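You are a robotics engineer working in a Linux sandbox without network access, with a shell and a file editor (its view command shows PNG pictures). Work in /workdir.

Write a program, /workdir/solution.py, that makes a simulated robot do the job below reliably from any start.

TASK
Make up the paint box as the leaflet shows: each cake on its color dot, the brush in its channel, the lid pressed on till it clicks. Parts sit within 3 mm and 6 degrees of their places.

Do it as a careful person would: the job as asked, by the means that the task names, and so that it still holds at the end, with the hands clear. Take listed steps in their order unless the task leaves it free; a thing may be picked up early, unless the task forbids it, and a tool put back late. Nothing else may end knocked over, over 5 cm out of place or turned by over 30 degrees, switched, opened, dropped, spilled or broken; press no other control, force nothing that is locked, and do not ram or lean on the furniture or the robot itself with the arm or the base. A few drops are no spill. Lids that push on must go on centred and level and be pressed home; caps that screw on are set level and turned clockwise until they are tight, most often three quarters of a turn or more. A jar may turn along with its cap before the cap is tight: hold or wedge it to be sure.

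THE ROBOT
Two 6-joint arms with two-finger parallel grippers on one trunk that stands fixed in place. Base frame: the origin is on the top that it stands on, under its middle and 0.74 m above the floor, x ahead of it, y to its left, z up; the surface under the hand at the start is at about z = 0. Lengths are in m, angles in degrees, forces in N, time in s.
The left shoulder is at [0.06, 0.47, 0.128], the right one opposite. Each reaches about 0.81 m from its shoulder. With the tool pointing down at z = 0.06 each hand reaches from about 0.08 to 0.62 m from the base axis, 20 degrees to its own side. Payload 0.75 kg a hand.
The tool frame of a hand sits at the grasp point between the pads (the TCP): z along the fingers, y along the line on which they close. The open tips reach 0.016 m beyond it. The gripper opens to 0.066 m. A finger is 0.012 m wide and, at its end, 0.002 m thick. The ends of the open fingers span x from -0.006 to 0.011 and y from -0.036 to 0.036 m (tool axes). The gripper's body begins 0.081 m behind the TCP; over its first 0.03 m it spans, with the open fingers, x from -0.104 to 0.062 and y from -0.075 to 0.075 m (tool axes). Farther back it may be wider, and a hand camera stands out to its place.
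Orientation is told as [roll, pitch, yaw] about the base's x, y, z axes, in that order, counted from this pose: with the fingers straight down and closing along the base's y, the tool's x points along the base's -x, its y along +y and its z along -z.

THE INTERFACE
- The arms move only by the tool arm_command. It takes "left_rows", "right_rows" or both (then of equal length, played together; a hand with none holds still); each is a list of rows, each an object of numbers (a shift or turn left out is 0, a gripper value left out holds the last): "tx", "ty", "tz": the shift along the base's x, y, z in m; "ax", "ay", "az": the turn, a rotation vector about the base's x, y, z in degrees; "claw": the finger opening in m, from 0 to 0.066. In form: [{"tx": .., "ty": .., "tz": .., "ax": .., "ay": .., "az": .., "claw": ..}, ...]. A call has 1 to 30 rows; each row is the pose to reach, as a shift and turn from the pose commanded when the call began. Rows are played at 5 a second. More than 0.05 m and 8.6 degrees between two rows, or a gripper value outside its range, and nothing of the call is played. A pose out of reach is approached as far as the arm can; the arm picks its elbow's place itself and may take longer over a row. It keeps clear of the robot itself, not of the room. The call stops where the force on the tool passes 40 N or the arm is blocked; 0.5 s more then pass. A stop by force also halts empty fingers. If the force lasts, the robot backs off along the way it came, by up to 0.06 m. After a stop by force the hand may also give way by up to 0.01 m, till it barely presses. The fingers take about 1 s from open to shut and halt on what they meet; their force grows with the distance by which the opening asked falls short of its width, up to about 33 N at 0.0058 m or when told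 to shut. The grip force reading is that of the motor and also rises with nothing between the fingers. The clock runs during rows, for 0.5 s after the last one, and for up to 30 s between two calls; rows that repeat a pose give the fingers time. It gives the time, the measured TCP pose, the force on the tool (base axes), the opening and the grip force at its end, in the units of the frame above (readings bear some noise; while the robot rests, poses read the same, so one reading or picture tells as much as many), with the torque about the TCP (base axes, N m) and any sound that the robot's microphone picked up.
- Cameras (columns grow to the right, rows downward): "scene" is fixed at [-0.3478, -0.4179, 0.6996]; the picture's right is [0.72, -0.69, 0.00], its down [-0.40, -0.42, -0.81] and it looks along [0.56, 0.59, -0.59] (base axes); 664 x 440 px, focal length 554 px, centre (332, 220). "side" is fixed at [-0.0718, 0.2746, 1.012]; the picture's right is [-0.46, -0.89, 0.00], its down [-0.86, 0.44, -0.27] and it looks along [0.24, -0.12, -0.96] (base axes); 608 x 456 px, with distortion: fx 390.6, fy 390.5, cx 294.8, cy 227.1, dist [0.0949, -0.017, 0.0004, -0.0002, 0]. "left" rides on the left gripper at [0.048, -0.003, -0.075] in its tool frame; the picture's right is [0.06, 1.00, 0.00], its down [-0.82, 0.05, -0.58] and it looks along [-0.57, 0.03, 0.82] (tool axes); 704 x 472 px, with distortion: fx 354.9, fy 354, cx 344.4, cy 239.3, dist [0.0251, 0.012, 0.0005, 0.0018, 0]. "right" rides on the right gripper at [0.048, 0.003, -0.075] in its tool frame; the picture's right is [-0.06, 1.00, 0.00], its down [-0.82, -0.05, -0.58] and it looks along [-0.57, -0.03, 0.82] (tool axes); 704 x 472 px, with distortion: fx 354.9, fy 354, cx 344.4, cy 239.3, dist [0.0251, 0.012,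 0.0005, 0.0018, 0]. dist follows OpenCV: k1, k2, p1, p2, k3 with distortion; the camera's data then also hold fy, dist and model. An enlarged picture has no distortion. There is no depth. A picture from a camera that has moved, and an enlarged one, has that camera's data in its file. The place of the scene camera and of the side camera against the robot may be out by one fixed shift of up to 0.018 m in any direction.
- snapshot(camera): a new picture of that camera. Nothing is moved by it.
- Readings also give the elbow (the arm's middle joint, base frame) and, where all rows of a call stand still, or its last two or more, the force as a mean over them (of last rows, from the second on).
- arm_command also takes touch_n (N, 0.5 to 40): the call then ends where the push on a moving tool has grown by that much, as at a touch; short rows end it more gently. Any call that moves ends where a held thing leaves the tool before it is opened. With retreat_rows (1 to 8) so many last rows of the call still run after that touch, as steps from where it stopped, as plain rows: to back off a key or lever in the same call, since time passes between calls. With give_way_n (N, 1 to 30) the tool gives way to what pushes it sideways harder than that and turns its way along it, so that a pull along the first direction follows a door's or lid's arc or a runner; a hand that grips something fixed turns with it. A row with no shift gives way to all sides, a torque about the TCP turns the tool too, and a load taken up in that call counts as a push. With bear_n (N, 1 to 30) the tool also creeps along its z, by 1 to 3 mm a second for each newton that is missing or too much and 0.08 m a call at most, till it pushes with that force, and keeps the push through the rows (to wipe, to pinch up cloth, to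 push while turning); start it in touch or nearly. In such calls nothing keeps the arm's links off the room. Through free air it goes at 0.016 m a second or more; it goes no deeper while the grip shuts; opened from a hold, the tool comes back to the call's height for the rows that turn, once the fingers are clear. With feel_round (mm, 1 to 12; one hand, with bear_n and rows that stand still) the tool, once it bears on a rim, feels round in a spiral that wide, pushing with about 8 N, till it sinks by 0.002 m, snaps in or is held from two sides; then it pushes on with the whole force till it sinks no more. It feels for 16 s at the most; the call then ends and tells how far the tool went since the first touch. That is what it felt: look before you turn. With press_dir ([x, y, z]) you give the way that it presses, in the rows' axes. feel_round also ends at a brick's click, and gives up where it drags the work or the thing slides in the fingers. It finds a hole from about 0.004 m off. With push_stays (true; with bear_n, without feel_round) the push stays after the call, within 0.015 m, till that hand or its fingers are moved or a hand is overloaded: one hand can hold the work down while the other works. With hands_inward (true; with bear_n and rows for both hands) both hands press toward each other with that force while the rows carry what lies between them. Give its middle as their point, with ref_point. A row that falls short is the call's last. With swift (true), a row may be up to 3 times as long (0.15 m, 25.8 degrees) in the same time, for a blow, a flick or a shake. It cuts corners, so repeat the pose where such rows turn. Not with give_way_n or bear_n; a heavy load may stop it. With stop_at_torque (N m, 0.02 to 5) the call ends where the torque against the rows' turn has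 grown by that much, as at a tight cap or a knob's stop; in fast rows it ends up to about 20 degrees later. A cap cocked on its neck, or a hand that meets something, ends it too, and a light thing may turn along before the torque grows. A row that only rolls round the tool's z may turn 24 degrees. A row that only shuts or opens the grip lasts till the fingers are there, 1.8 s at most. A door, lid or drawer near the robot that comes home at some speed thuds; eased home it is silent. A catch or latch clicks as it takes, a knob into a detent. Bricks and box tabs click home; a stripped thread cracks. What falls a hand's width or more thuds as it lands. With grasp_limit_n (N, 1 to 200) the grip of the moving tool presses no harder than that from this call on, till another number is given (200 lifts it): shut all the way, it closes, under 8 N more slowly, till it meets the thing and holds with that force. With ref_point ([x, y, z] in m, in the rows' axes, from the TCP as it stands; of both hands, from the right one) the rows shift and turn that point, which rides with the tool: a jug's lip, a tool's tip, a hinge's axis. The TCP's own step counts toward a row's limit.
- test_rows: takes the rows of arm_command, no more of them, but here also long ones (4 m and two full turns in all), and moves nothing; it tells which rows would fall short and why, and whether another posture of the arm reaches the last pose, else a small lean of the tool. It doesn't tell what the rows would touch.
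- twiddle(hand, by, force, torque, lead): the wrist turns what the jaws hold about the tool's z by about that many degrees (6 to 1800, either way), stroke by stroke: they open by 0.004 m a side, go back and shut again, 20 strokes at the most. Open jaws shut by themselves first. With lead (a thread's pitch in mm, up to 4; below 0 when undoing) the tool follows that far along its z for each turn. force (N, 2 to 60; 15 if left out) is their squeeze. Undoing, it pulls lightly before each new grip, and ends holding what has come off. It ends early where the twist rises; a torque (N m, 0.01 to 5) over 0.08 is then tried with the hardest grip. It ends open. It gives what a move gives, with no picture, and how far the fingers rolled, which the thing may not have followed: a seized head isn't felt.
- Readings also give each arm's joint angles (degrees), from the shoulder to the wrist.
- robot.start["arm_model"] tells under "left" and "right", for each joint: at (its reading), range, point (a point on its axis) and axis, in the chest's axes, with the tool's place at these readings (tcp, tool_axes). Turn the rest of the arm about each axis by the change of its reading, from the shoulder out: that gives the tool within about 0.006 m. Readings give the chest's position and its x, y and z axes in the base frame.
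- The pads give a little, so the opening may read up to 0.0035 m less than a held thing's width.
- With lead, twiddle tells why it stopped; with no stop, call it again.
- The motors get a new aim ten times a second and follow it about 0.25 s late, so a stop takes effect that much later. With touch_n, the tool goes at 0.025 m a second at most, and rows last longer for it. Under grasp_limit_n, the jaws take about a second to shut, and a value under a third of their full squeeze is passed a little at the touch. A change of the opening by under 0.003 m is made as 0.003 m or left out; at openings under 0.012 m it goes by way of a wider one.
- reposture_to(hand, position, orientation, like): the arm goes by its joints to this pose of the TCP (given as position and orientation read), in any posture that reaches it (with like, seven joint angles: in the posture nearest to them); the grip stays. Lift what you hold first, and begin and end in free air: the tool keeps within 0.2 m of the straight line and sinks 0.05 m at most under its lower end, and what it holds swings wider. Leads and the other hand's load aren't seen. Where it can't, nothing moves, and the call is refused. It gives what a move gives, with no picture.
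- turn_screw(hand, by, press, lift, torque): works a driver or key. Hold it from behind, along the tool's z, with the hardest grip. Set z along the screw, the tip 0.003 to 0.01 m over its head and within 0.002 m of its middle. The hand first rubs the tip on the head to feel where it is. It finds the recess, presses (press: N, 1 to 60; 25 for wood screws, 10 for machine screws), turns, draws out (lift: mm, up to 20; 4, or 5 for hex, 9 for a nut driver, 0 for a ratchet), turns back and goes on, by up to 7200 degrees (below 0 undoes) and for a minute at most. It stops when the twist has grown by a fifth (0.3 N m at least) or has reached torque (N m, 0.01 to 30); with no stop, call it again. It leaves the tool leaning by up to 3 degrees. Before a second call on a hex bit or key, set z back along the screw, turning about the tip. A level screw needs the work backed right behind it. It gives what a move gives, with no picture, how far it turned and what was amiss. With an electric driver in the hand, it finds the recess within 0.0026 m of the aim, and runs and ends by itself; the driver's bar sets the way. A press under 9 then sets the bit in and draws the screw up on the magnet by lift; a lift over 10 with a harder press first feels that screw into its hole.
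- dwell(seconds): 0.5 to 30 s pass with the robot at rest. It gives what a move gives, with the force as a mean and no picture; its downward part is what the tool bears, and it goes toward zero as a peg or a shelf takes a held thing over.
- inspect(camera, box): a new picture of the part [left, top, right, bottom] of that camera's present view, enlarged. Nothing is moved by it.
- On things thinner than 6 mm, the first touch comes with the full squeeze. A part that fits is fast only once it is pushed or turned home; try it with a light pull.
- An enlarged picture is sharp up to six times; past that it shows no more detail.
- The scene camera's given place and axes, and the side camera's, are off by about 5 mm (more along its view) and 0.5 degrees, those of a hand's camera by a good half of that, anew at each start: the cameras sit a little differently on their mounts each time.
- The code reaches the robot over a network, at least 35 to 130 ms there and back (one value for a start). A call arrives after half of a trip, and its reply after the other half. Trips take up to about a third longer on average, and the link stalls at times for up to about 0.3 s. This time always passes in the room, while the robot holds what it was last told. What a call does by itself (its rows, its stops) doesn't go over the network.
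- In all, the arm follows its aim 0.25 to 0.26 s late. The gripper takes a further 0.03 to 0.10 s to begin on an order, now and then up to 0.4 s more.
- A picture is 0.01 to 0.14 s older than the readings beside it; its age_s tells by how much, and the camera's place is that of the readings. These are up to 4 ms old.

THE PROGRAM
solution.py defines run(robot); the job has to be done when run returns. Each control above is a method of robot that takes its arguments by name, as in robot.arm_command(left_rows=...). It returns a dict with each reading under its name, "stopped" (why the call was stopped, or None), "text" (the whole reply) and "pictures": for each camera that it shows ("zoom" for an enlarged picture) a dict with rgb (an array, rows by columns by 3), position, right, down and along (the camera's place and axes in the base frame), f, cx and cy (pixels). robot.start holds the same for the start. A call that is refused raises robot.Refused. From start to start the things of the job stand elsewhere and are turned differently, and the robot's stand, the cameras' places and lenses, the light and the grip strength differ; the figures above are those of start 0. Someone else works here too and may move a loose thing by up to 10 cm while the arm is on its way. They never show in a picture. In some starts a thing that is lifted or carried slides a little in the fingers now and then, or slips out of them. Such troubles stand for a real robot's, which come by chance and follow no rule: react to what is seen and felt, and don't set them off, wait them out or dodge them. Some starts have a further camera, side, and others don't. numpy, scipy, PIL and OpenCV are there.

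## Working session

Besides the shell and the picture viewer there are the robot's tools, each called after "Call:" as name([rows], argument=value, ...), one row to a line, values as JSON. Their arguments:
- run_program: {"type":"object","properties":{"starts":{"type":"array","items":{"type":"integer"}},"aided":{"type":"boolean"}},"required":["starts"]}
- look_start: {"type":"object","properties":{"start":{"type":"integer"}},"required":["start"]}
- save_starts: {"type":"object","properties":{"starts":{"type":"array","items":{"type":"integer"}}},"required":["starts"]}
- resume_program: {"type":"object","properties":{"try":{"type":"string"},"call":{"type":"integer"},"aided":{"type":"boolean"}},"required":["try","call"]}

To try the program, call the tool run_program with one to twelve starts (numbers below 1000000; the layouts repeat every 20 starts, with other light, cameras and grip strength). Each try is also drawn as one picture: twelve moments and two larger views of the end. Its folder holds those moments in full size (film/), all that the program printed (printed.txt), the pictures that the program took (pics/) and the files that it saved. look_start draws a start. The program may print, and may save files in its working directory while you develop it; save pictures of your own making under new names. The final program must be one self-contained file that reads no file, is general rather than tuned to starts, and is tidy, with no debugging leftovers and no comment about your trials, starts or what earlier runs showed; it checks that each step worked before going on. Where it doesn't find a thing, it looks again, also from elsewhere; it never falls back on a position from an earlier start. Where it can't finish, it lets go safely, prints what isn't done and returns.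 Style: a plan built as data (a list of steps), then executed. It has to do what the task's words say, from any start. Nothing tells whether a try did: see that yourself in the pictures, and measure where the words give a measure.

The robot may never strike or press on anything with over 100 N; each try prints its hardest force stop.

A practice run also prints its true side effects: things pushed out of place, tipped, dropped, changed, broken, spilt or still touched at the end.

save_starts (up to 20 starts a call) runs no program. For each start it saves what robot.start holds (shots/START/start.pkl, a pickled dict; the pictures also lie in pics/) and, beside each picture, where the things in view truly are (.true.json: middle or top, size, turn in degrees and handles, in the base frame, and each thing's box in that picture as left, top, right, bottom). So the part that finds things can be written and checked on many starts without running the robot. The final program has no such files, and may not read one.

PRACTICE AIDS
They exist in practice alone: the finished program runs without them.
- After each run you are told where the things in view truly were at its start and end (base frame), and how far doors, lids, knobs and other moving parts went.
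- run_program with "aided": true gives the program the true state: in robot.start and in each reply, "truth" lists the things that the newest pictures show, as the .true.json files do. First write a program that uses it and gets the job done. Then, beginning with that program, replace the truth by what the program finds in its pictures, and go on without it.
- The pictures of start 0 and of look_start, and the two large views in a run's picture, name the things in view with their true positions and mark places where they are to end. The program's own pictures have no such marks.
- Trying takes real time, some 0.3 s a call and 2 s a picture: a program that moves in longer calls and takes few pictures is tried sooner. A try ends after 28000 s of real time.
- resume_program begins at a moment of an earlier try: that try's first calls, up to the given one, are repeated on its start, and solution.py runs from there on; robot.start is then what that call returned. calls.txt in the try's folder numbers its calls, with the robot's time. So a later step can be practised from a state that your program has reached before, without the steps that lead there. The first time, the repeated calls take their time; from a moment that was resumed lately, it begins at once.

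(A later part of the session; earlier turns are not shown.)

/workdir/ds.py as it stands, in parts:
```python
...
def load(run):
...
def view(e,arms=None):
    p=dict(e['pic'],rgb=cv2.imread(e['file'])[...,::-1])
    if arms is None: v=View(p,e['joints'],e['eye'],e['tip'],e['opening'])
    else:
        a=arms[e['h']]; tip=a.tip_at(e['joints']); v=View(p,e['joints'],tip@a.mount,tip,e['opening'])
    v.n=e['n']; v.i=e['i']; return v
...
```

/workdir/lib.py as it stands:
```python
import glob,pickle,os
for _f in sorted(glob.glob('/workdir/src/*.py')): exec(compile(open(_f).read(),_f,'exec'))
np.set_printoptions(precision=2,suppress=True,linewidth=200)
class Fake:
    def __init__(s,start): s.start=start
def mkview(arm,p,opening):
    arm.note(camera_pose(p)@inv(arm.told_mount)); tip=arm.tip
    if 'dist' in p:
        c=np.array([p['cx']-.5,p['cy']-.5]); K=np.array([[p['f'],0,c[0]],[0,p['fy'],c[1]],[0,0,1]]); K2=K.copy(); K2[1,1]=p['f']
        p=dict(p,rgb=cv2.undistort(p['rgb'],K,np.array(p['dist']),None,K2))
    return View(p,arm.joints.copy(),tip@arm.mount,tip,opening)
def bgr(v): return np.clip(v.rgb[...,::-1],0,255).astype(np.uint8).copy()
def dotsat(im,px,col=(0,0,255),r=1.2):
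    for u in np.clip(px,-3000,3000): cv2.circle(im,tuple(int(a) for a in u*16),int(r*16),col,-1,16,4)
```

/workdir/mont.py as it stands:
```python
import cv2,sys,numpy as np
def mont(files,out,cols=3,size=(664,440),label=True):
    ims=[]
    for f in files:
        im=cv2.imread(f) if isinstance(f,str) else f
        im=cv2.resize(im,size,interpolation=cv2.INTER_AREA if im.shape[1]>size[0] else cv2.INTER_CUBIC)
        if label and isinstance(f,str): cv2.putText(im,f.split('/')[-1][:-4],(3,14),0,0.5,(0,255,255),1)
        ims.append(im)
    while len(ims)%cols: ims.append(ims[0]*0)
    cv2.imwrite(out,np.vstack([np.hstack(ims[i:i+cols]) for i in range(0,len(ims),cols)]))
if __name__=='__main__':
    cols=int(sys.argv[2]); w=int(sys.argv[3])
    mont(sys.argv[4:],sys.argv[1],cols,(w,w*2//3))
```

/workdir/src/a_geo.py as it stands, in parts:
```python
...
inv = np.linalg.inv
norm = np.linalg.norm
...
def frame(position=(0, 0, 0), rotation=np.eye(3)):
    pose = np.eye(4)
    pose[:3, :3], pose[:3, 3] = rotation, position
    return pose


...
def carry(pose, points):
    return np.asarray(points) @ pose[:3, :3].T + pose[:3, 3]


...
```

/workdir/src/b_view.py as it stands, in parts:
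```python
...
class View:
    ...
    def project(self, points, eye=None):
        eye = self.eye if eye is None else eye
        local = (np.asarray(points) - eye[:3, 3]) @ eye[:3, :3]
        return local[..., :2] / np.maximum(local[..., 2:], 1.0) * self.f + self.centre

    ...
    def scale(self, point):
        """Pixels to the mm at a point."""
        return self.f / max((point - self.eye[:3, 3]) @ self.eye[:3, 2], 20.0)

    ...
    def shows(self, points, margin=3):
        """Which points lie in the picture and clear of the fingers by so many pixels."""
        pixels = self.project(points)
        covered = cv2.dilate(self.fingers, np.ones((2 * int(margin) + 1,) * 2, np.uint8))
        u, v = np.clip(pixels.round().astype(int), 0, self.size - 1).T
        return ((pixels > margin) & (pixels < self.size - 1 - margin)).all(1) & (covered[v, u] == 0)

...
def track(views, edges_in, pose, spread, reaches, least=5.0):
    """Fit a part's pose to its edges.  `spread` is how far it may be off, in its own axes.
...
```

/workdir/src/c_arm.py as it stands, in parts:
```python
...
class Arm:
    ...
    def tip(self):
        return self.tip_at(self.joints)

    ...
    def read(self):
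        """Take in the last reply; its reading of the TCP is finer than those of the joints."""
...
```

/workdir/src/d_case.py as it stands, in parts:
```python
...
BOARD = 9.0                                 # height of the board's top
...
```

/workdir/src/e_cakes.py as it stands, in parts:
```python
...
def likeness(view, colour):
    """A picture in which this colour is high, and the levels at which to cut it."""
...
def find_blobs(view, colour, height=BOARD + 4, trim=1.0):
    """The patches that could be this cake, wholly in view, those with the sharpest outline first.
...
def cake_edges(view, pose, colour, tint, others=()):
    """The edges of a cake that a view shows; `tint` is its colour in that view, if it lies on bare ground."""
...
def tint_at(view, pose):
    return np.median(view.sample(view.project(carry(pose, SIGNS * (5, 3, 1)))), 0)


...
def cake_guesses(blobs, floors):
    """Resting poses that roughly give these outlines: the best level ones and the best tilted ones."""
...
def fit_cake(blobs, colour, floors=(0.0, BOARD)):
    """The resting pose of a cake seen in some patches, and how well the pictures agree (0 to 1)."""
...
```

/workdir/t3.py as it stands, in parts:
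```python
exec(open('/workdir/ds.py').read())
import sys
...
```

Call:
run_program(starts=[60,61,62,63,64,65,66,67,68,69,71,74], aided=true)

```text
start 60: the program ran to its end; ended at 2571 s after 2112 calls; force stops 0; side effects: none; picture: runs/027_start60/film.png
truly, at the start (base frame, m): paint cake middle [0.091, 0.337, 0.007], turned -145.0 degrees; paint cake middle [0.27, -0.166, 0.016], turned 0.0 degrees; paint cake middle [0.278, 0.285, 0.016], turned 56.0 degrees; paint cake middle [0.405, -0.244, 0.011], turned -31.0 degrees; paint cake middle [0.401, -0.189, 0.016], turned 3.0 degrees; paint cake middle [0.2, 0.255, 0.016], turned -142.0 degrees; paint cake middle [0.281, -0.243, 0.011], turned -53.0 degrees; paint cake middle [0.362, 0.26, 0.016], turned -86.0 degrees; paint cake middle [0.242, -0.116, 0.016], turned 61.0 degrees; paint cake middle [0.384, 0.383, 0.007], turned -98.0 degrees; paint cake middle [0.397, 0.306, 0.016], turned 51.0 degrees; paint brush middle [0.202, 0.07, 0.022], turned -90.0 degrees; paint case lid middle [0.363, 0.07, 0.018], turned -90.0 degrees; paint case middle [0.272, 0.07, 0.013], turned -90.0 degrees; paint kit board middle [0.297, 0.07, 0.011], turned -90.0 degrees; paint box leaflet middle [0.572, 0.179, 0.133], turned -99.0 degrees
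truly, at the end (base frame, m): paint cake middle [0.091, 0.337, 0.007], turned -145.0 degrees; paint cake middle [0.275, 0.168, 0.019], turned -89.0 degrees; paint cake middle [0.275, 0.144, 0.019], turned -90.0 degrees; paint cake middle [0.275, 0.12, 0.019], turned -90.0 degrees; paint cake middle [0.275, 0.096, 0.019], turned 90.0 degrees; paint cake middle [0.276, 0.072, 0.019], turned 90.0 degrees; paint cake middle [0.276, 0.048, 0.019], turned 91.0 degrees; paint cake middle [0.276, 0.024, 0.019], turned -89.0 degrees; paint cake middle [0.276, 0.0, 0.019], turned 91.0 degrees; paint cake middle [0.276, -0.024, 0.019], turned 90.0 degrees; paint cake middle [0.276, -0.048, 0.019], turned -90.0 degrees; paint brush middle [0.202, 0.07, 0.022], turned -90.0 degrees; paint case lid middle [0.363, 0.07, 0.018], turned -90.0 degrees; day cup middle [0.21, -0.397, 0.015], turned -90.0 degrees; day cup middle [0.28, -0.375, 0.015], turned -90.0 degrees; day cup middle [0.21, -0.324, 0.015], turned -90.0 degrees
Trying to put the white cake on its dot: the white cake wasn't found
Trying to put the white cake on its dot: the white cake wasn't found
Trying to put the white cake on its dot: the white cake wasn't found
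Trying to put the white cake on its dot: the white cake wasn't found
Trying to have every cake on its dot: the white cake wasn't found
Trying to have every cake on its dot: the white cake wasn't found
Trying to have every cake on its dot: the white cake wasn't found
Trying to have every cake on its dot: the white cake wasn't found
Trying to have every cake on its dot: the white cake wasn't found
Not done: have every cake on its dot; lay the brush in its channel; have every cake on its dot; lay the brush in its channel; have every cake on its dot; press the lid on till it clicks

start 61: the program ran to its end; ended at 912 s after 796 calls; force stops 0; side effects: none; picture: runs/027_start61/film.png
truly, at the start (base frame, m): paint cake middle [0.197, 0.262, 0.016], turned -52.0 degrees; paint cake middle [0.335, -0.226, 0.016], turned 145.0 degrees; paint cake middle [0.273, 0.189, 0.016], turned 162.0 degrees; paint cake middle [0.36, -0.345, 0.011], turned 148.0 degrees; paint cake middle [0.256, -0.239, 0.016], turned -27.0 degrees; paint cake middle [0.215, 0.153, 0.016], turned 132.0 degrees; paint cake middle [0.17, -0.18, 0.007], turned 143.0 degrees; paint cake middle [0.353, 0.15, 0.016], turned -44.0 degrees; paint cake middle [0.288, -0.297, 0.016], turned 177.0 degrees; paint cake middle [0.308, 0.267, 0.016], turned 107.0 degrees; paint cake middle [0.406, 0.218, 0.016], turned -132.0 degrees; paint brush middle [0.202, -0.03, 0.022], turned -90.0 degrees; paint case lid middle [0.363, -0.03, 0.018], turned -90.0 degrees; paint case middle [0.272, -0.03, 0.013], turned -90.0 degrees; paint kit board middle [0.297, -0.03, 0.011], turned -90.0 degrees; paint box leaflet middle [0.571, -0.104, 0.133], turned -101.0 degrees
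truly, at the end (base frame, m): paint cake middle [0.275, 0.09, 0.019], turned -89.0 degrees; paint cake middle [0.276, 0.066, 0.019], turned 91.0 degrees; paint cake middle [0.276, 0.042, 0.019], turned 91.0 degrees; paint cake middle [0.277, 0.018, 0.019], turned -89.0 degrees; paint cake middle [0.277, -0.006, 0.019], turned 90.0 degrees; paint cake middle [0.277, -0.03, 0.019], turned -89.0 degrees; paint cake middle [0.278, -0.055, 0.019], turned -89.0 degrees; paint cake middle [0.278, -0.078, 0.019], turned 91.0 degrees; paint cake middle [0.278, -0.102, 0.019], turned -89.0 degrees; paint cake middle [0.278, -0.126, 0.019], turned -89.0 degrees; paint cake middle [0.279, -0.15, 0.019], turned 91.0 degrees; paint brush middle [0.253, -0.03, 0.017], turned -89.0 degrees; paint case lid middle [0.27, -0.03, 0.021], turned -89.0 degrees; day cup middle [0.21, -0.424, 0.015], turned -90.0 degrees; day cup middle [0.28, -0.403, 0.015], turned -90.0 degrees; timer battery middle [0.36, -0.417, 0.029], turned -90.0 degrees
Trying to put the yellow cake on its dot: the yellow cake wasn't at its place any more
Done: the cakes and the brush are in, and the lid has clicked shut.

start 62: the program ran to its end; ended at 1003 s after 810 calls; force stops 0; side effects: none; picture: runs/027_start62/film.png
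truly, at the start (base frame, m): paint cake middle [0.268, 0.348, 0.007], turned 148.0 degrees; paint cake middle [0.216, -0.242, 0.016], turned 11.0 degrees; paint cake middle [0.316, 0.187, 0.016], turned -174.0 degrees; paint cake middle [0.274, -0.31, 0.016], turned -149.0 degrees; paint cake middle [0.388, -0.3, 0.016], turned 145.0 degrees; paint cake middle [0.201, 0.178, 0.016], turned -48.0 degrees; paint cake middle [0.172, -0.295, 0.01], turned 21.0 degrees; paint cake middle [0.417, 0.258, 0.012], turned -92.0 degrees; paint cake middle [0.343, -0.282, 0.016], turned 155.0 degrees; paint cake middle [0.355, 0.155, 0.016], turned 175.0 degrees; paint cake middle [0.347, 0.287, 0.007], turned 120.0 degrees; paint brush middle [0.202, -0.03, 0.022], turned -90.0 degrees; paint case lid middle [0.363, -0.03, 0.018], turned -90.0 degrees; paint case middle [0.272, -0.03, 0.013], turned -90.0 degrees; paint kit board middle [0.297, -0.03, 0.011], turned -90.0 degrees; paint box leaflet middle [0.567, -0.111, 0.133], turned -103.0 degrees
truly, at the end (base frame, m): paint cake middle [0.277, 0.083, 0.019], turned 90.0 degrees; paint cake middle [0.277, 0.059, 0.019], turned -90.0 degrees; paint cake middle [0.278, 0.035, 0.019], turned 90.0 degrees; paint cake middle [0.278, 0.011, 0.019], turned -90.0 degrees; paint cake middle [0.278, -0.013, 0.019], turned 90.0 degrees; paint cake middle [0.278, -0.037, 0.019], turned 91.0 degrees; paint cake middle [0.278, -0.061, 0.019], turned 90.0 degrees; paint cake middle [0.278, -0.085, 0.019], turned -90.0 degrees; paint cake middle [0.278, -0.109, 0.019], turned -90.0 degrees; paint cake middle [0.278, -0.133, 0.019], turned -90.0 degrees; paint cake middle [0.278, -0.157, 0.019], turned 90.0 degrees; paint brush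 middle [0.254, -0.037, 0.017], turned -90.0 degrees; paint case lid middle [0.271, -0.037, 0.021], turned -90.0 degrees; day cup middle [0.21, -0.424, 0.015], turned -90.0 degrees; day cup middle [0.28, -0.403, 0.015], turned -90.0 degrees; timer battery middle [0.36, -0.417, 0.029], turned -90.0 degrees
Done: the cakes and the brush are in, and the lid has clicked shut.

start 63: the program ran to its end; ended at 878 s after 763 calls; force stops 0; side effects: none; picture: runs/027_start63/film.png
truly, at the start (base frame, m): paint cake middle [0.194, 0.274, 0.014], turned -177.0 degrees; paint cake middle [0.227, -0.233, 0.016], turned 126.0 degrees; paint cake middle [0.299, 0.22, 0.016], turned -177.0 degrees; paint cake middle [0.425, -0.265, 0.007], turned -12.0 degrees; paint cake middle [0.328, -0.269, 0.016], turned 43.0 degrees; paint cake middle [0.191, 0.18, 0.016], turned -114.0 degrees; paint cake middle [0.281, -0.316, 0.016], turned 103.0 degrees; paint cake middle [0.42, 0.222, 0.007], turned -3.0 degrees; paint cake middle [0.353, -0.224, 0.016], turned 73.0 degrees; paint cake middle [0.199, 0.122, 0.016], turned -159.0 degrees; paint cake middle [0.244, 0.152, 0.016], turned 101.0 degrees; paint brush middle [0.202, -0.03, 0.022], turned -90.0 degrees; paint case lid middle [0.363, -0.03, 0.018], turned -90.0 degrees; paint case middle [0.272, -0.03, 0.013], turned -90.0 degrees; paint kit board middle [0.297, -0.03, 0.011], turned -90.0 degrees; paint box leaflet middle [0.558, 0.01, 0.133], turned -94.0 degrees
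truly, at the end (base frame, m): paint cake middle [0.28, 0.084, 0.019], turned -91.0 degrees; paint cake middle [0.28, 0.06, 0.019], turned 89.0 degrees; paint cake middle [0.279, 0.036, 0.019], turned 89.0 degrees; paint cake middle [0.279, 0.012, 0.019], turned -91.0 degrees; paint cake middle [0.279, -0.013, 0.019], turned 90.0 degrees; paint cake middle [0.278, -0.037, 0.019], turned -90.0 degrees; paint cake middle [0.278, -0.061, 0.019], turned -91.0 degrees; paint cake middle [0.278, -0.084, 0.019], turned -90.0 degrees; paint cake middle [0.278, -0.109, 0.019], turned 89.0 degrees; paint cake middle [0.277, -0.132, 0.019], turned -91.0 degrees; paint cake middle [0.277, -0.157, 0.019], turned -91.0 degrees; paint brush middle [0.255, -0.037, 0.017], turned -90.0 degrees; paint case lid middle [0.272, -0.037, 0.021], turned -91.0 degrees; day cup middle [0.21, -0.424, 0.015], turned -90.0 degrees; day cup middle [0.28, -0.403, 0.015], turned -90.0 degrees; timer battery middle [0.36, -0.417, 0.029], turned -90.0 degrees
Done: the cakes and the brush are in, and the lid has clicked shut.

start 64: the program ran to its end; ended at 1215 s after 966 calls; force stops 0; side effects: none; picture: runs/027_start64/film.png
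truly, at the start (base frame, m): paint cake middle [0.247, 0.368, 0.016], turned -146.0 degrees; paint cake middle [0.392, -0.173, 0.016], turned 1.0 degrees; paint cake middle [0.306, 0.387, 0.007], turned 67.0 degrees; paint cake middle [0.239, -0.245, 0.007], turned 84.0 degrees; paint cake middle [0.182, -0.081, 0.013], turned 90.0 degrees; paint cake middle [0.298, 0.237, 0.016], turned 180.0 degrees; paint cake middle [0.176, -0.209, 0.012], turned -149.0 degrees; paint cake middle [0.353, 0.269, 0.016], turned -120.0 degrees; paint cake middle [0.294, -0.162, 0.016], turned -44.0 degrees; paint cake middle [0.193, 0.217, 0.016], turned 46.0 degrees; paint cake middle [0.288, 0.283, 0.016], turned -71.0 degrees; paint brush middle [0.202, 0.07, 0.022], turned -90.0 degrees; paint case lid middle [0.363, 0.07, 0.018], turned -90.0 degrees; paint box leaflet middle [0.524, 0.136, 0.133], turned -90.0 degrees; paint case middle [0.272, 0.07, 0.013], turned -90.0 degrees; paint kit board middle [0.297, 0.07, 0.011], turned -90.0 degrees
truly, at the end (base frame, m): paint cake middle [0.276, 0.194, 0.019], turned 91.0 degrees; paint cake middle [0.276, 0.17, 0.019], turned -89.0 degrees; paint cake middle [0.277, 0.146, 0.019], turned -89.0 degrees; paint cake middle [0.277, 0.122, 0.019], turned -89.0 degrees; paint cake middle [0.278, 0.098, 0.019], turned -89.0 degrees; paint cake middle [0.278, 0.074, 0.019], turned 91.0 degrees; paint cake middle [0.279, 0.05, 0.019], turned 90.0 degrees; paint cake middle [0.279, 0.026, 0.019], turned -89.0 degrees; paint cake middle [0.28, 0.002, 0.019], turned 91.0 degrees; paint cake middle [0.28, -0.022, 0.019], turned 91.0 degrees; paint cake middle [0.281, -0.046, 0.019], turned -89.0 degrees; paint brush middle [0.254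, 0.073, 0.017], turned -88.0 degrees; paint case lid middle [0.272, 0.074, 0.021], turned -89.0 degrees; day cup middle [0.21, -0.397, 0.015], turned -90.0 degrees; day cup middle [0.21, -0.324, 0.015], turned -90.0 degrees; day cup middle [0.28, -0.375, 0.015], turned -90.0 degrees
Trying to put the yellow cake on its dot: the yellow cake wasn't at its place any more
Trying to put the black cake on its dot: the black cake wasn't found
Trying to press the lid on till it clicks: the left hand was stopped: stopped in row 5 (left hand): the held thing left the tool; the commanded pose is now the measured one
Done: the cakes and the brush are in, and the lid has clicked shut.

start 65: the program ran to its end; ended at 1153 s after 972 calls; force stops 0; side effects: none; picture: runs/027_start65/film.png
truly, at the start (base frame, m): paint cake middle [0.25, 0.247, 0.016], turned -138.0 degrees; paint cake middle [0.194, -0.158, 0.016], turned -122.0 degrees; paint cake middle [0.416, 0.27, 0.012], turned -46.0 degrees; paint cake middle [0.33, -0.22, 0.016], turned -150.0 degrees; paint cake middle [0.295, -0.274, 0.016], turned 24.0 degrees; paint cake middle [0.363, 0.189, 0.016], turned 97.0 degrees; paint cake middle [0.23, -0.335, 0.014], turned 19.0 degrees; paint cake middle [0.347, 0.285, 0.01], turned -110.0 degrees; paint cake middle [0.397, -0.336, 0.013], turned -28.0 degrees; paint cake middle [0.244, 0.173, 0.016], turned 163.0 degrees; paint cake middle [0.173, 0.187, 0.011], turned 98.0 degrees; paint brush middle [0.202, -0.03, 0.022], turned -90.0 degrees; paint case lid middle [0.363, -0.03, 0.018], turned -90.0 degrees; paint case middle [0.272, -0.03, 0.013], turned -90.0 degrees; paint kit board middle [0.297, -0.03, 0.011], turned -90.0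 degrees; timer battery middle [0.36, -0.417, 0.029], turned -90.0 degrees
truly, at the end (base frame, m): paint cake middle [0.276, 0.088, 0.019], turned 91.0 degrees; paint cake middle [0.277, 0.064, 0.019], turned 91.0 degrees; paint cake middle [0.277, 0.04, 0.019], turned 91.0 degrees; paint cake middle [0.277, 0.016, 0.019], turned 91.0 degrees; paint cake middle [0.278, -0.009, 0.019], turned 91.0 degrees; paint cake middle [0.278, -0.032, 0.019], turned -89.0 degrees; paint cake middle [0.278, -0.056, 0.019], turned 90.0 degrees; paint cake middle [0.278, -0.08, 0.019], turned 91.0 degrees; paint cake middle [0.278, -0.104, 0.019], turned 90.0 degrees; paint cake middle [0.278, -0.128, 0.019], turned -89.0 degrees; paint cake middle [0.279, -0.152, 0.019], turned -89.0 degrees; paint brush middle [0.253, -0.034, 0.017], turned -89.0 degrees; paint case lid middle [0.271, -0.032, 0.021], turned -90.0 degrees; day cup middle [0.21, -0.424, 0.015], turned -90.0 degrees; day cup middle [0.28, -0.403, 0.015], turned -90.0 degrees; timer battery middle [0.36, -0.417, 0.029], turned -90.0 degrees
Done: the cakes and the brush are in, and the lid has clicked shut.

start 66: the program ran to its end; ended at 992 s after 829 calls; force stops 0; side effects: none; picture: runs/027_start66/film.png
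truly, at the start (base frame, m): paint cake middle [0.188, 0.23, 0.016], turned 169.0 degrees; paint cake middle [0.418, -0.282, 0.012], turned 124.0 degrees; paint cake middle [0.359, 0.183, 0.016], turned -100.0 degrees; paint cake middle [0.353, -0.346, 0.011], turned 127.0 degrees; paint cake middle [0.257, -0.257, 0.016], turned 7.0 degrees; paint cake middle [0.191, 0.16, 0.016], turned 92.0 degrees; paint cake middle [0.265, -0.338, 0.012], turned 126.0 degrees; paint cake middle [0.406, 0.211, 0.016], turned -176.0 degrees; paint cake middle [0.182, -0.301, 0.014], turned 31.0 degrees; paint cake middle [0.294, 0.263, 0.016], turned -151.0 degrees; paint cake middle [0.373, 0.274, 0.014], turned 140.0 degrees; paint brush middle [0.202, -0.03, 0.022], turned -90.0 degrees; paint case lid middle [0.364, -0.011, 0.018], turned -96.0 degrees; timer battery middle [0.36, -0.417, 0.029], turned -90.0 degrees; paint kit board middle [0.297, -0.03, 0.011], turned -90.0 degrees; paint case middle [0.272, -0.03, 0.013], turned -90.0 degrees
truly, at the end (base frame, m): paint cake middle [0.278, 0.086, 0.019], turned 89.0 degrees; paint cake middle [0.278, 0.062, 0.019], turned -91.0 degrees; paint cake middle [0.277, 0.038, 0.019], turned 89.0 degrees; paint cake middle [0.277, 0.014, 0.019], turned -91.0 degrees; paint cake middle [0.277, -0.01, 0.019], turned 89.0 degrees; paint cake middle [0.277, -0.034, 0.019], turned -91.0 degrees; paint cake middle [0.277, -0.058, 0.019], turned 89.0 degrees; paint cake middle [0.276, -0.082, 0.019], turned 89.0 degrees; paint cake middle [0.276, -0.106, 0.019], turned 89.0 degrees; paint cake middle [0.276, -0.13, 0.019], turned -91.0 degrees; paint cake middle [0.276, -0.154, 0.019], turned 89.0 degrees; paint brush middle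 [0.253, -0.033, 0.017], turned -91.0 degrees; paint case lid middle [0.27, -0.034, 0.022], turned -91.0 degrees; day cup middle [0.28, -0.403, 0.015], turned -90.0 degrees; day cup middle [0.21, -0.424, 0.015], turned -90.0 degrees; timer battery middle [0.36, -0.417, 0.029], turned -90.0 degrees
Trying to press the lid on till it clicks: the right hand was stopped: stopped in row 9 (right hand): the held thing left the tool; the commanded pose is now the measured one
Done: the cakes and the brush are in, and the lid has clicked shut.

start 67: the program ran to its end; ended at 985 s after 796 calls; force stops 0; side effects: none; picture: runs/027_start67/film.png
truly, at the start (base frame, m): paint cake middle [0.198, 0.314, 0.016], turned 153.0 degrees; paint cake middle [0.362, -0.17, 0.016], turned -89.0 degrees; paint cake middle [0.381, 0.252, 0.016], turned 59.0 degrees; paint cake middle [0.214, -0.138, 0.016], turned 16.0 degrees; paint cake middle [0.246, -0.236, 0.016], turned -119.0 degrees; paint cake middle [0.292, 0.27, 0.016], turned -87.0 degrees; paint cake middle [0.276, -0.289, 0.012], turned -18.0 degrees; paint cake middle [0.286, 0.337, 0.01], turned 179.0 degrees; paint cake middle [0.188, -0.294, 0.011], turned 118.0 degrees; paint cake middle [0.3, 0.208, 0.016], turned 121.0 degrees; paint cake middle [0.211, 0.172, 0.016], turned 74.0 degrees; paint brush middle [0.202, 0.02, 0.022], turned -90.0 degrees; paint case lid middle [0.363, 0.02, 0.018], turned -90.0 degrees; paint case middle [0.272, 0.02, 0.013], turned -90.0 degrees; paint kit board middle [0.297, 0.02, 0.011], turned -90.0 degrees; paint box leaflet middle [0.547, 0.022, 0.133], turned -96.0 degrees
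truly, at the end (base frame, m): paint cake middle [0.275, 0.148, 0.019], turned 91.0 degrees; paint cake middle [0.276, 0.124, 0.019], turned -89.0 degrees; paint cake middle [0.276, 0.1, 0.019], turned 91.0 degrees; paint cake middle [0.276, 0.076, 0.019], turned -89.0 degrees; paint cake middle [0.277, 0.052, 0.019], turned -90.0 degrees; paint cake middle [0.277, 0.028, 0.019], turned -89.0 degrees; paint cake middle [0.278, 0.004, 0.019], turned 91.0 degrees; paint cake middle [0.278, -0.02, 0.019], turned 91.0 degrees; paint cake middle [0.278, -0.044, 0.019], turned 91.0 degrees; paint cake middle [0.279, -0.068, 0.019], turned -89.0 degrees; paint cake middle [0.279, -0.092, 0.019], turned 91.0 degrees; paint brush middle [0.254, 0.028, 0.017], turned -89.0 degrees; paint case lid middle [0.27, 0.028, 0.021], turned -89.0 degrees; day cup middle [0.21, -0.374, 0.015], turned -90.0 degrees; day cup middle [0.28, -0.353, 0.015], turned -90.0 degrees; day cup middle [0.28, -0.425, 0.015], turned -90.0 degrees
Done: the cakes and the brush are in, and the lid has clicked shut.

start 68: the program ran to its end; ended at 1938 s after 1507 calls; force stops 0; side effects: none; picture: runs/027_start68/film.png
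truly, at the start (base frame, m): paint cake middle [0.129, 0.288, 0.007], turned 150.0 degrees; paint cake middle [0.179, -0.165, 0.013], turned -135.0 degrees; paint cake middle [0.173, 0.092, 0.01], turned -21.0 degrees; paint cake middle [0.25, -0.304, 0.016], turned 86.0 degrees; paint cake middle [0.185, -0.347, 0.01], turned 109.0 degrees; paint cake middle [0.287, 0.248, 0.016], turned 74.0 degrees; paint cake middle [0.385, -0.32, 0.016], turned -113.0 degrees; paint cake middle [0.218, 0.162, 0.016], turned -121.0 degrees; paint cake middle [0.276, -0.258, 0.016], turned -26.0 degrees; paint cake middle [0.398, 0.266, 0.016], turned 166.0 degrees; paint cake middle [0.402, 0.202, 0.016], turned -96.0 degrees; paint brush middle [0.202, -0.03, 0.022], turned -90.0 degrees; paint case lid middle [0.363, -0.03, 0.018], turned -90.0 degrees; timer battery middle [0.36, -0.417, 0.029], turned -90.0 degrees; day cup middle [0.28, -0.403, 0.015], turned -90.0 degrees; paint kit board middle [0.297, -0.03, 0.011], turned -90.0 degrees
truly, at the end (base frame, m): paint cake middle [0.276, 0.081, 0.019], turned 90.0 degrees; paint cake middle [0.276, 0.057, 0.019], turned 90.0 degrees; paint cake middle [0.276, 0.033, 0.019], turned -90.0 degrees; paint cake middle [0.275, 0.009, 0.019], turned -90.0 degrees; paint cake middle [0.275, -0.014, 0.019], turned -90.0 degrees; paint cake middle [0.275, -0.039, 0.019], turned 90.0 degrees; paint cake middle [0.275, -0.062, 0.019], turned 90.0 degrees; paint cake middle [0.275, -0.087, 0.019], turned -90.0 degrees; paint cake middle [0.275, -0.11, 0.019], turned 90.0 degrees; paint cake middle [0.275, -0.135, 0.019], turned 90.0 degrees; paint cake middle [0.275, -0.159, 0.019], turned 90.0 degrees; paint brush middle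 [0.25, -0.038, 0.017], turned -90.0 degrees; paint case lid middle [0.269, -0.038, 0.021], turned -90.0 degrees; day cup middle [0.21, -0.424, 0.015], turned -90.0 degrees; day cup middle [0.28, -0.403, 0.015], turned -90.0 degrees; timer battery middle [0.36, -0.417, 0.029], turned -90.0 degrees
Trying to put the red cake on its dot: the red cake wasn't at its place any more
Trying to put the pink cake on its dot: the pink cake wasn't found
Trying to put the pink cake on its dot: the pink cake wasn't found
Trying to put the pink cake on its dot: the pink cake wasn't found
Trying to put the pink cake on its dot: the pink cake wasn't found
Trying to have every cake on its dot: the pink cake wasn't found
Done: the cakes and the brush are in, and the lid has clicked shut.

start 69: the program ran to its end; ended at 1086 s after 990 calls; force stops 0; side effects: none; picture: runs/027_start69/film.png
truly, at the start (base frame, m): paint cake middle [0.192, 0.345, 0.007], turned -141.0 degrees; paint cake middle [0.176, -0.332, 0.01], turned -170.0 degrees; paint cake middle [0.272, 0.187, 0.016], turned -89.0 degrees; paint cake middle [0.227, -0.276, 0.016], turned -147.0 degrees; paint cake middle [0.219, -0.182, 0.016], turned -180.0 degrees; paint cake middle [0.309, 0.229, 0.016], turned -60.0 degrees; paint cake middle [0.173, -0.048, 0.007], turned -179.0 degrees; paint cake middle [0.356, 0.174, 0.016], turned -96.0 degrees; paint cake middle [0.305, -0.296, 0.016], turned 162.0 degrees; paint cake middle [0.195, 0.106, 0.016], turned 22.0 degrees; paint cake middle [0.414, 0.207, 0.013], turned 146.0 degrees; paint brush middle [0.202, -0.03, 0.022], turned -90.0 degrees; paint case lid middle [0.363, -0.03, 0.018], turned -90.0 degrees; paint case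 middle [0.272, -0.03, 0.013], turned -90.0 degrees; paint kit board middle [0.297, -0.03, 0.011], turned -90.0 degrees; paint box leaflet middle [0.553, -0.119, 0.133], turned -98.0 degrees
truly, at the end (base frame, m): paint cake middle [0.277, 0.092, 0.019], turned -89.0 degrees; paint cake middle [0.277, 0.068, 0.019], turned -89.0 degrees; paint cake middle [0.277, 0.044, 0.019], turned -89.0 degrees; paint cake middle [0.278, 0.02, 0.019], turned 91.0 degrees; paint cake middle [0.278, -0.004, 0.019], turned -89.0 degrees; paint cake middle [0.278, -0.028, 0.019], turned 91.0 degrees; paint cake middle [0.278, -0.052, 0.019], turned -89.0 degrees; paint cake middle [0.279, -0.076, 0.019], turned -89.0 degrees; paint cake middle [0.279, -0.1, 0.019], turned -89.0 degrees; paint cake middle [0.279, -0.124, 0.019], turned 91.0 degrees; paint cake middle [0.279, -0.148, 0.019], turned 91.0 degrees; paint brush middle [0.255, -0.029, 0.017], turned -89.0 degrees; paint case lid middle [0.271, -0.028, 0.021], turned -90.0 degrees; day cup middle [0.21, -0.424, 0.015], turned -90.0 degrees; day cup middle [0.28, -0.403, 0.015], turned -90.0 degrees; timer battery middle [0.36, -0.417, 0.029], turned -90.0 degrees
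Trying to put the white cake on its dot: the left hand was stopped: stopped in row 5 (left hand): the held thing left the tool; the commanded pose is now the measured one
Trying to put the orange cake on its dot: the orange cake wasn't at its place any more
Trying to press the lid on till it clicks: the right hand was stopped: stopped in row 6 (right hand): the held thing left the tool; the commanded pose is now the measured one
Trying to press the lid on till it clicks: the lid doesn't lie level on the case
Done: the cakes and the brush are in, and the lid has clicked shut.

start 71: the program ran to its end; ended at 972 s after 847 calls; force stops 0; side effects: none; picture: runs/027_start71/film.png
truly, at the start (base frame, m): paint cake middle [0.139, 0.239, 0.007], turned 148.0 degrees; paint cake middle [0.293, -0.317, 0.016], turned -172.0 degrees; paint cake middle [0.17, 0.159, 0.011], turned 79.0 degrees; paint cake middle [0.188, -0.265, 0.016], turned 133.0 degrees; paint cake middle [0.176, -0.339, 0.007], turned 3.0 degrees; paint cake middle [0.415, 0.201, 0.013], turned -107.0 degrees; paint cake middle [0.244, -0.272, 0.016], turned -81.0 degrees; paint cake middle [0.397, 0.278, 0.012], turned 130.0 degrees; paint cake middle [0.337, -0.342, 0.012], turned 35.0 degrees; paint cake middle [0.334, 0.16, 0.016], turned 150.0 degrees; paint cake middle [0.173, 0.111, 0.011], turned 98.0 degrees; paint brush middle [0.202, -0.03, 0.022], turned -90.0 degrees; paint case lid middle [0.363, -0.03, 0.018], turned -90.0 degrees; paint case middle [0.272, -0.03, 0.013], turned -90.0 degrees; paint kit board middle [0.297, -0.03, 0.011], turned -90.0 degrees; timer battery middle [0.36, -0.417, 0.029], turned -90.0 degrees
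truly, at the end (base frame, m): paint cake middle [0.275, 0.089, 0.019], turned 91.0 degrees; paint cake middle [0.276, 0.065, 0.019], turned 92.0 degrees; paint cake middle [0.276, 0.041, 0.019], turned -89.0 degrees; paint cake middle [0.276, 0.017, 0.019], turned -89.0 degrees; paint cake middle [0.277, -0.007, 0.019], turned 91.0 degrees; paint cake middle [0.277, -0.031, 0.019], turned 91.0 degrees; paint cake middle [0.278, -0.055, 0.019], turned 91.0 degrees; paint cake middle [0.278, -0.079, 0.019], turned 91.0 degrees; paint cake middle [0.279, -0.103, 0.019], turned -88.0 degrees; paint cake middle [0.279, -0.127, 0.019], turned -88.0 degrees; paint cake middle [0.28, -0.151, 0.019], turned 91.0 degrees; paint brush middle [0.254, -0.032, 0.017], turned -89.0 degrees; paint case lid middle [0.271, -0.031, 0.021], turned -89.0 degrees; day cup middle [0.28, -0.403, 0.015], turned -90.0 degrees; day cup middle [0.21, -0.424, 0.015], turned -90.0 degrees; timer battery middle [0.36, -0.417, 0.029], turned -90.0 degrees
Done: the cakes and the brush are in, and the lid has clicked shut.

start 74: the program ran to its end; ended at 1044 s after 945 calls; force stops 0; side effects: none; picture: runs/027_start74/film.png
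truly, at the start (base frame, m): paint cake middle [0.195, 0.306, 0.016], turned -175.0 degrees; paint cake middle [0.27, -0.175, 0.016], turned 18.0 degrees; paint cake middle [0.253, 0.221, 0.016], turned 28.0 degrees; paint cake middle [0.342, -0.166, 0.016], turned 119.0 degrees; paint cake middle [0.319, -0.257, 0.016], turned 41.0 degrees; paint cake middle [0.207, 0.144, 0.016], turned -74.0 degrees; paint cake middle [0.383, -0.227, 0.016], turned 80.0 degrees; paint cake middle [0.42, 0.287, 0.011], turned -90.0 degrees; paint cake middle [0.429, -0.272, 0.01], turned -154.0 degrees; paint cake middle [0.203, -0.125, 0.016], turned -84.0 degrees; paint cake middle [0.172, 0.201, 0.011], turned -134.0 degrees; paint brush middle [0.202, 0.02, 0.022], turned -90.0 degrees; paint case lid middle [0.363, 0.02, 0.018], turned -90.0 degrees; paint case middle [0.272, 0.02, 0.013], turned -90.0 degrees; paint kit board middle [0.297, 0.02, 0.011], turned -90.0 degrees; timer battery middle [0.36, -0.367, 0.029], turned -90.0 degrees
truly, at the end (base frame, m): paint cake middle [0.275, 0.144, 0.019], turned 91.0 degrees; paint cake middle [0.275, 0.12, 0.019], turned -89.0 degrees; paint cake middle [0.276, 0.096, 0.019], turned -89.0 degrees; paint cake middle [0.276, 0.072, 0.019], turned 91.0 degrees; paint cake middle [0.277, 0.048, 0.019], turned -89.0 degrees; paint cake middle [0.277, 0.024, 0.019], turned -90.0 degrees; paint cake middle [0.278, 0.0, 0.019], turned 91.0 degrees; paint cake middle [0.278, -0.024, 0.019], turned 91.0 degrees; paint cake middle [0.278, -0.048, 0.019], turned 91.0 degrees; paint cake middle [0.279, -0.072, 0.019], turned 91.0 degrees; paint cake middle [0.279, -0.096, 0.019], turned -89.0 degrees; paint brush middle [0.254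, 0.026, 0.017], turned -89.0 degrees; paint case lid middle [0.27, 0.024, 0.021], turned -89.0 degrees; day cup middle [0.21, -0.374, 0.015], turned -90.0 degrees; day cup middle [0.28, -0.353, 0.015], turned -90.0 degrees; day cup middle [0.28, -0.425, 0.015], turned -90.0 degrees
Trying to put the green cake on its dot: the fingers closed to 0 mm on the green cake
Trying to put the green cake on its dot: the fingers closed to 0 mm on the green cake
Trying to put the green cake on its dot: the fingers closed to 0 mm on the green cake
Done: the cakes and the brush are in, and the lid has clicked shut.
```

```bash
cd /workdir && cat > t4.py <<'E'
exec(open('/workdir/ds.py').read())
import sys
run,colour,first,last=sys.argv[1],sys.argv[2],int(sys.argv[3]),int(sys.argv[4]); P=np.array([float(x) for x in sys.argv[5:8]])
d,arms=load('/workdir/runs/'+run); L=d['log']; ims=[]
cy=[t for t in d['start']['truth'] if t['name']=='paint brush'][0]['centre'][1]*1000
M=L[30]['state']['board']@inv(frame((297,cy,4.5))); P=carry(M,P)
for e in L[first:last]:
    v=view(e)
    if not v.shows(P[None],10)[0]: continue
    u=v.project(P); bl=[b for b in find_blobs(v,colour) if norm((b.place-P)[:2])<25]
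    s=''.join(' %s sharp %.1f score %.2f'%(np.round(b.place),b.sharpness,fit_cake([b],colour)[1]) for b in bl)
    print(e['i'],e['h'],np.round(u),'scale %.1f'%v.scale(P),s)
    im=cv2.imread(e['file']); r=int(45*v.scale(P)); im=cv2.copyMakeBorder(im,r,r,r,r,0)[int(u[1]):int(u[1])+2*r,int(u[0]):int(u[0])+2*r]
    im=cv2.resize(im,(300,300),interpolation=cv2.INTER_CUBIC); cv2.putText(im,str(e['i']),(5,20),0,.7,(0,0,255),2); ims.append(im)
    if len(ims)==10: break
mont(ims,sys.argv[8],5,(300,300))
E
python3 t4.py 027_start60 white 0 70 91 337 7 v/a.png; grep -n "STEP put the pink" runs/027_start68/log.txt;  grep -n "STEP put the black" runs/027_start64/log.txt; python3 t4.py 027_start68 pink 0 200 185 -347 10 v/b.png; python3 -c "
import cv2,numpy as np
cv2.imwrite('v/m.png',np.vstack([cv2.imread('v/a.png'),cv2.imread('v/b.png')]))"
```

```text
17 right [489. 332.] scale 0.7 
27 left [399.  73.] scale 1.3 
30 right [272. 363.] scale 0.7  [ 95. 325.  13.] sharp 26.1 score 0.63
31 left [470. 192.] scale 5.4 
32 left [309. 163.] scale 1.1 
33 left [386. 170.] scale 1.1 
34 left [370. 233.] scale 0.9 
38 right [254. 428.] scale 0.7  [ 96. 325.  13.] sharp 26.1 score 0.76
53 right [273. 372.] scale 0.7  [ 95. 326.  13.] sharp 24.2 score 0.69
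69 right [273. 369.] scale 0.7  [ 95. 327.  13.] sharp 24.6 score 0.70
271: 670|122 STEP put the pink cake on its dot
101: 293| 61 STEP put the black cake on its dot
5 left [266. 337.] scale 0.7  [ 208. -339.   13.] sharp 18.8 score 0.61 [ 205. -351.   13.] sharp 7.1 score 0.70
14 right [222. 413.] scale 1.1  [ 170. -336.   13.] sharp 25.4 score 0.69
20 right [186.  79.] scale 1.3  [ 192. -347.   13.] sharp 3.5 score 0.95
21 right [ 31. 156.] scale 1.2  [ 194. -338.   13.] sharp 18.3 score 0.73
22 right [270.  25.] scale 1.4 
58 right [254. 168.] scale 1.1  [ 194. -338.   13.] sharp 14.6 score 0.31
123 right [357. 236.] scale 5.6  [ 184. -345.   13.] sharp 5.4 score 0.21
124 right [333. 217.] scale 1.1  [ 192. -338.   13.] sharp 16.9 score 0.35
125 right [346. 185.] scale 1.1  [ 193. -347.   13.] sharp 9.0 score 0.82
126 right [333. 140.] scale 1.2 
```

View /workdir/v/m.png

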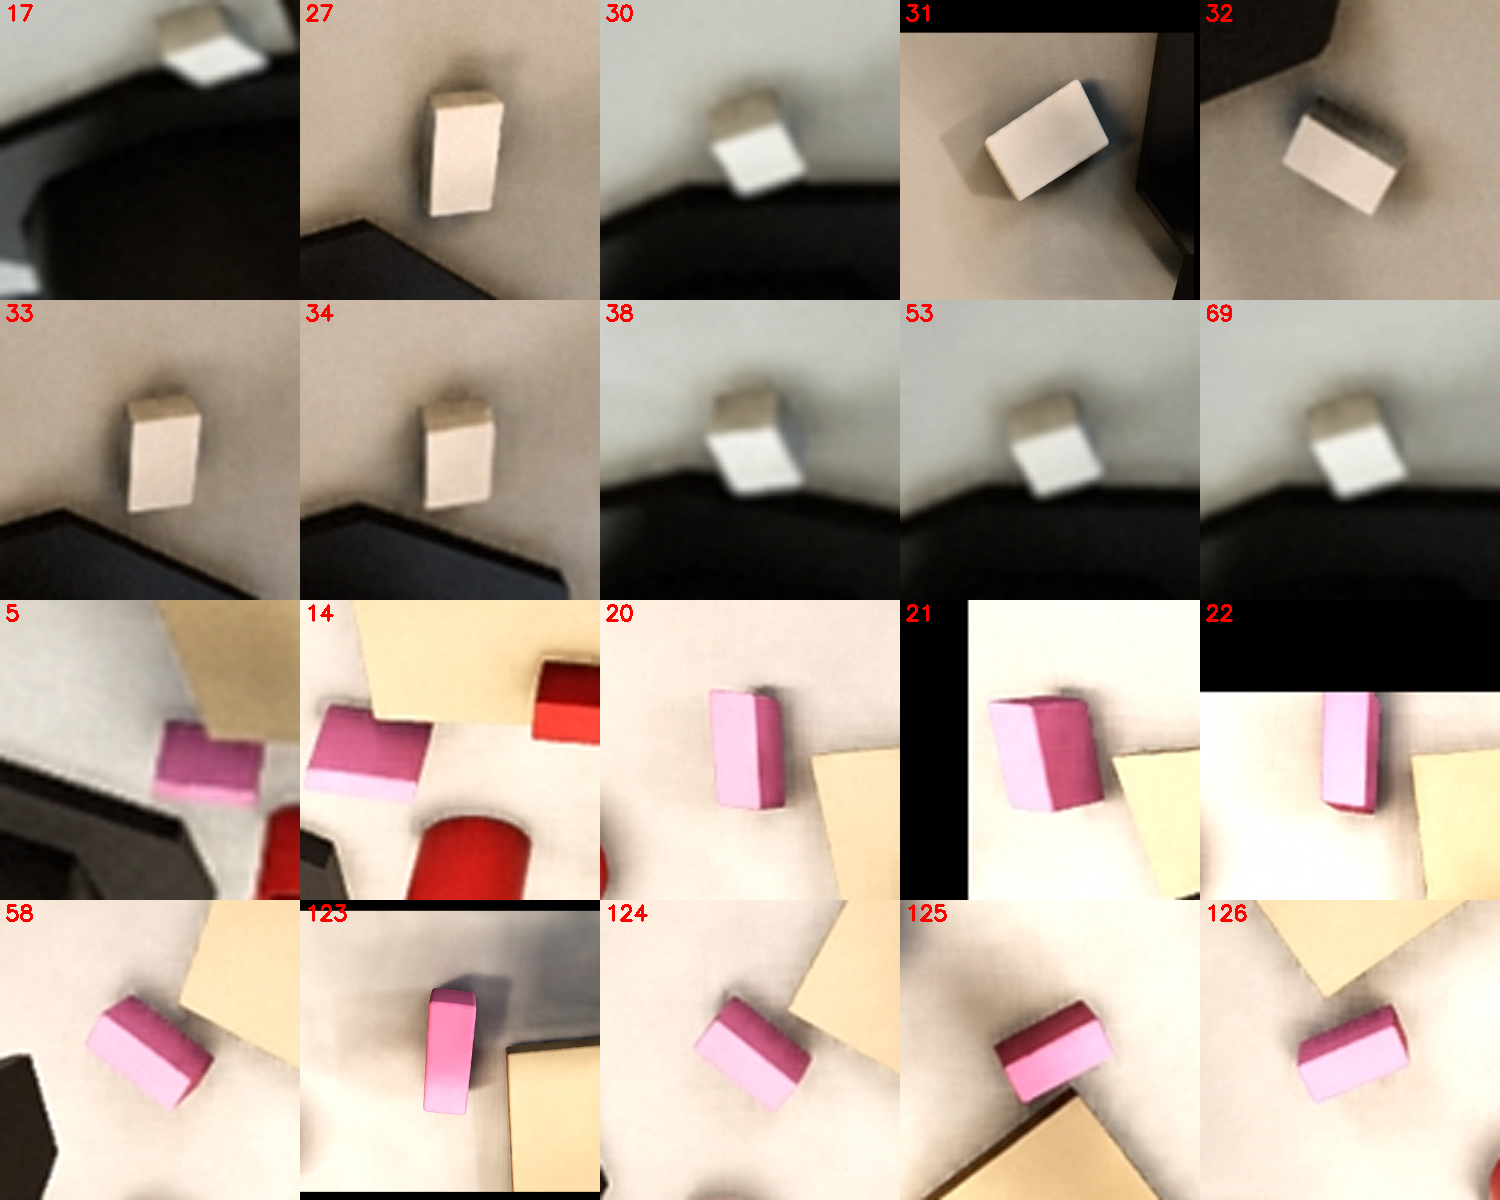

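```bash
cd /workdir && python3 - <<'E'
exec(open('ds.py').read())
d,arms=load('runs/027_start68'); L=d['log']; ims=[]
for i in (123,):
    v=view(L[i]); b=find_blobs(v,'pink')[0]
    print(b.place,tint_at(v,frame(b.place)),v.tip[:3,3])
    G=cake_guesses([b],(0.0,BOARD))
    for lv in G:
        for g in G[lv]:
            pose,share=track([v],lambda v,p:cake_edges(v,p,'pink',tint_at(v,frame(b.place))),g,[2,2,2,3,3,3],(2,1.5,.8,.5),4)
            print(lv,np.round(g[:3,3],1),np.round(g[2,:3],2),round(share,2))
    pose,sc=fit_cake([b],'pink')
    im=cv2.imread(L[i]['file']); cv2.polylines(im,[b.hull.astype(np.int32)],True,(0,255,255),1)
    dotsat(im,v.project(carry(pose,cake_edges(v,pose,'pink',None).points)),(0,160,0))
    ims.append(im)
    pic,levels=likeness(v,'pink'); ims.append(cv2.cvtColor((pic*400).clip(0,255).astype(np.uint8),cv2.COLOR_GRAY2BGR))
cv2.imwrite('v/m.png',np.hstack(ims))
E
sed -n 271,300p runs/027_start68/log.txt | cut -c1-150
```

```text
[ 184.45 -344.61   13.  ] [254.64 141.21 184.21] [ 191.79 -343.6    94.47]
True [ 182.6 -345.1   15.5] [-1.  0.  0.] 0.38
True [ 180.5 -344.8   24.5] [-1. -0.  0.] 0.38
True [ 183.  -345.    15.5] [-1.  0.  0.] 0.15
False [ 178.7 -347.4   18.2] [-0.67  0.72  0.19] 0.28
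False [ 178.6 -344.5   17.4] [-0.67  0.74  0.  ] 0.38
False [ 179.5 -342.    18.2] [-0.67 -0.72  0.19] 0.24
False [ 182.3 -340.3   18.2] [-0.67 -0.72  0.19] 0.12
False [ 180.8 -340.8   18.2] [-0.67 -0.72  0.19] 0.13
 670|122 STEP put the pink cake on its dot
 670|122 pink right [191.52 -346.85 9.63]
 674|123   see pink [182.12 -344.39 14.21] tilt 89.99 score 0.21
 787|146 TROUBLE put the pink cake on its dot the pink cake wasn't found
 794|147   find case [-0.04 0.25 0.19 0.00 0.00 -0.04] 0.95
 860|159 pink right [190.56 -335.48 15.60]
 864|160   see pink [185.28 -344.62 13.80] tilt 89.99 score 0.27
 945|177 TROUBLE put the pink cake on its dot the pink cake wasn't found
 952|178   find case [0.03 -0.43 -0.06 0.00 0.00 0.02] 0.97
1021|192 TROUBLE put the pink cake on its dot the pink cake wasn't found
1026|193   find case [-0.06 0.24 0.08 0.00 0.00 0.03] 0.96
1067|201 pink right [191.98 -343.39 17.79]
1071|202   see pink [185.36 -345.27 12.69] tilt 89.99 score 0.24
1153|219 TROUBLE put the pink cake on its dot the pink cake wasn't found
1160|220   find case [0.19 -0.11 0.02 0.00 0.00 -0.04] 0.95
1160|220 SAVED
1160|220 STEP have every cake on its dot
1164|221   find case [0.09 0.35 0.07 0.00 0.00 0.07] 0.95
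1164|221   shows white [0.14 0.37 0.01 0.00 -0.00 0.18] 1.00 True
1164|221   shows yellow [0.01 -0.03 0.00 0.00 0.00 -0.08] 1.00 True
1164|221   shows orange [0.11 0.19 -0.00 -0.00 0.00 0.06] 1.00 True
1164|221   shows red [-0.18 0.10 0.00 0.00 0.00 0.05] 1.00 True
1164|221   shows black [-0.06 -0.07 -0.01 0.01 0.00 0.12] 0.96 True
1164|221   shows brown [-0.11 -0.22 -0.00 0.00 0.00 0.34] 0.96 True
1164|221   shows green [0.43 -0.39 -0.00 0.00 0.00 0.18] 1.00 True
1164|221   shows teal [0.33 -0.17 -0.00 0.00 0.00 -0.27] 0.98 True
1164|221   shows blue [0.24 -0.19 -0.00 0.00 -0.00 0.45] 0.96 True
1164|221   shows purple [0.18 -0.30 -0.00 0.00 0.00 -0.24] 0.98 True
1209|230 pink right [191.32 -335.18 15.69]
1213|231   see pink [181.90 -344.28 12.89] tilt 90.00 score 0.22
```

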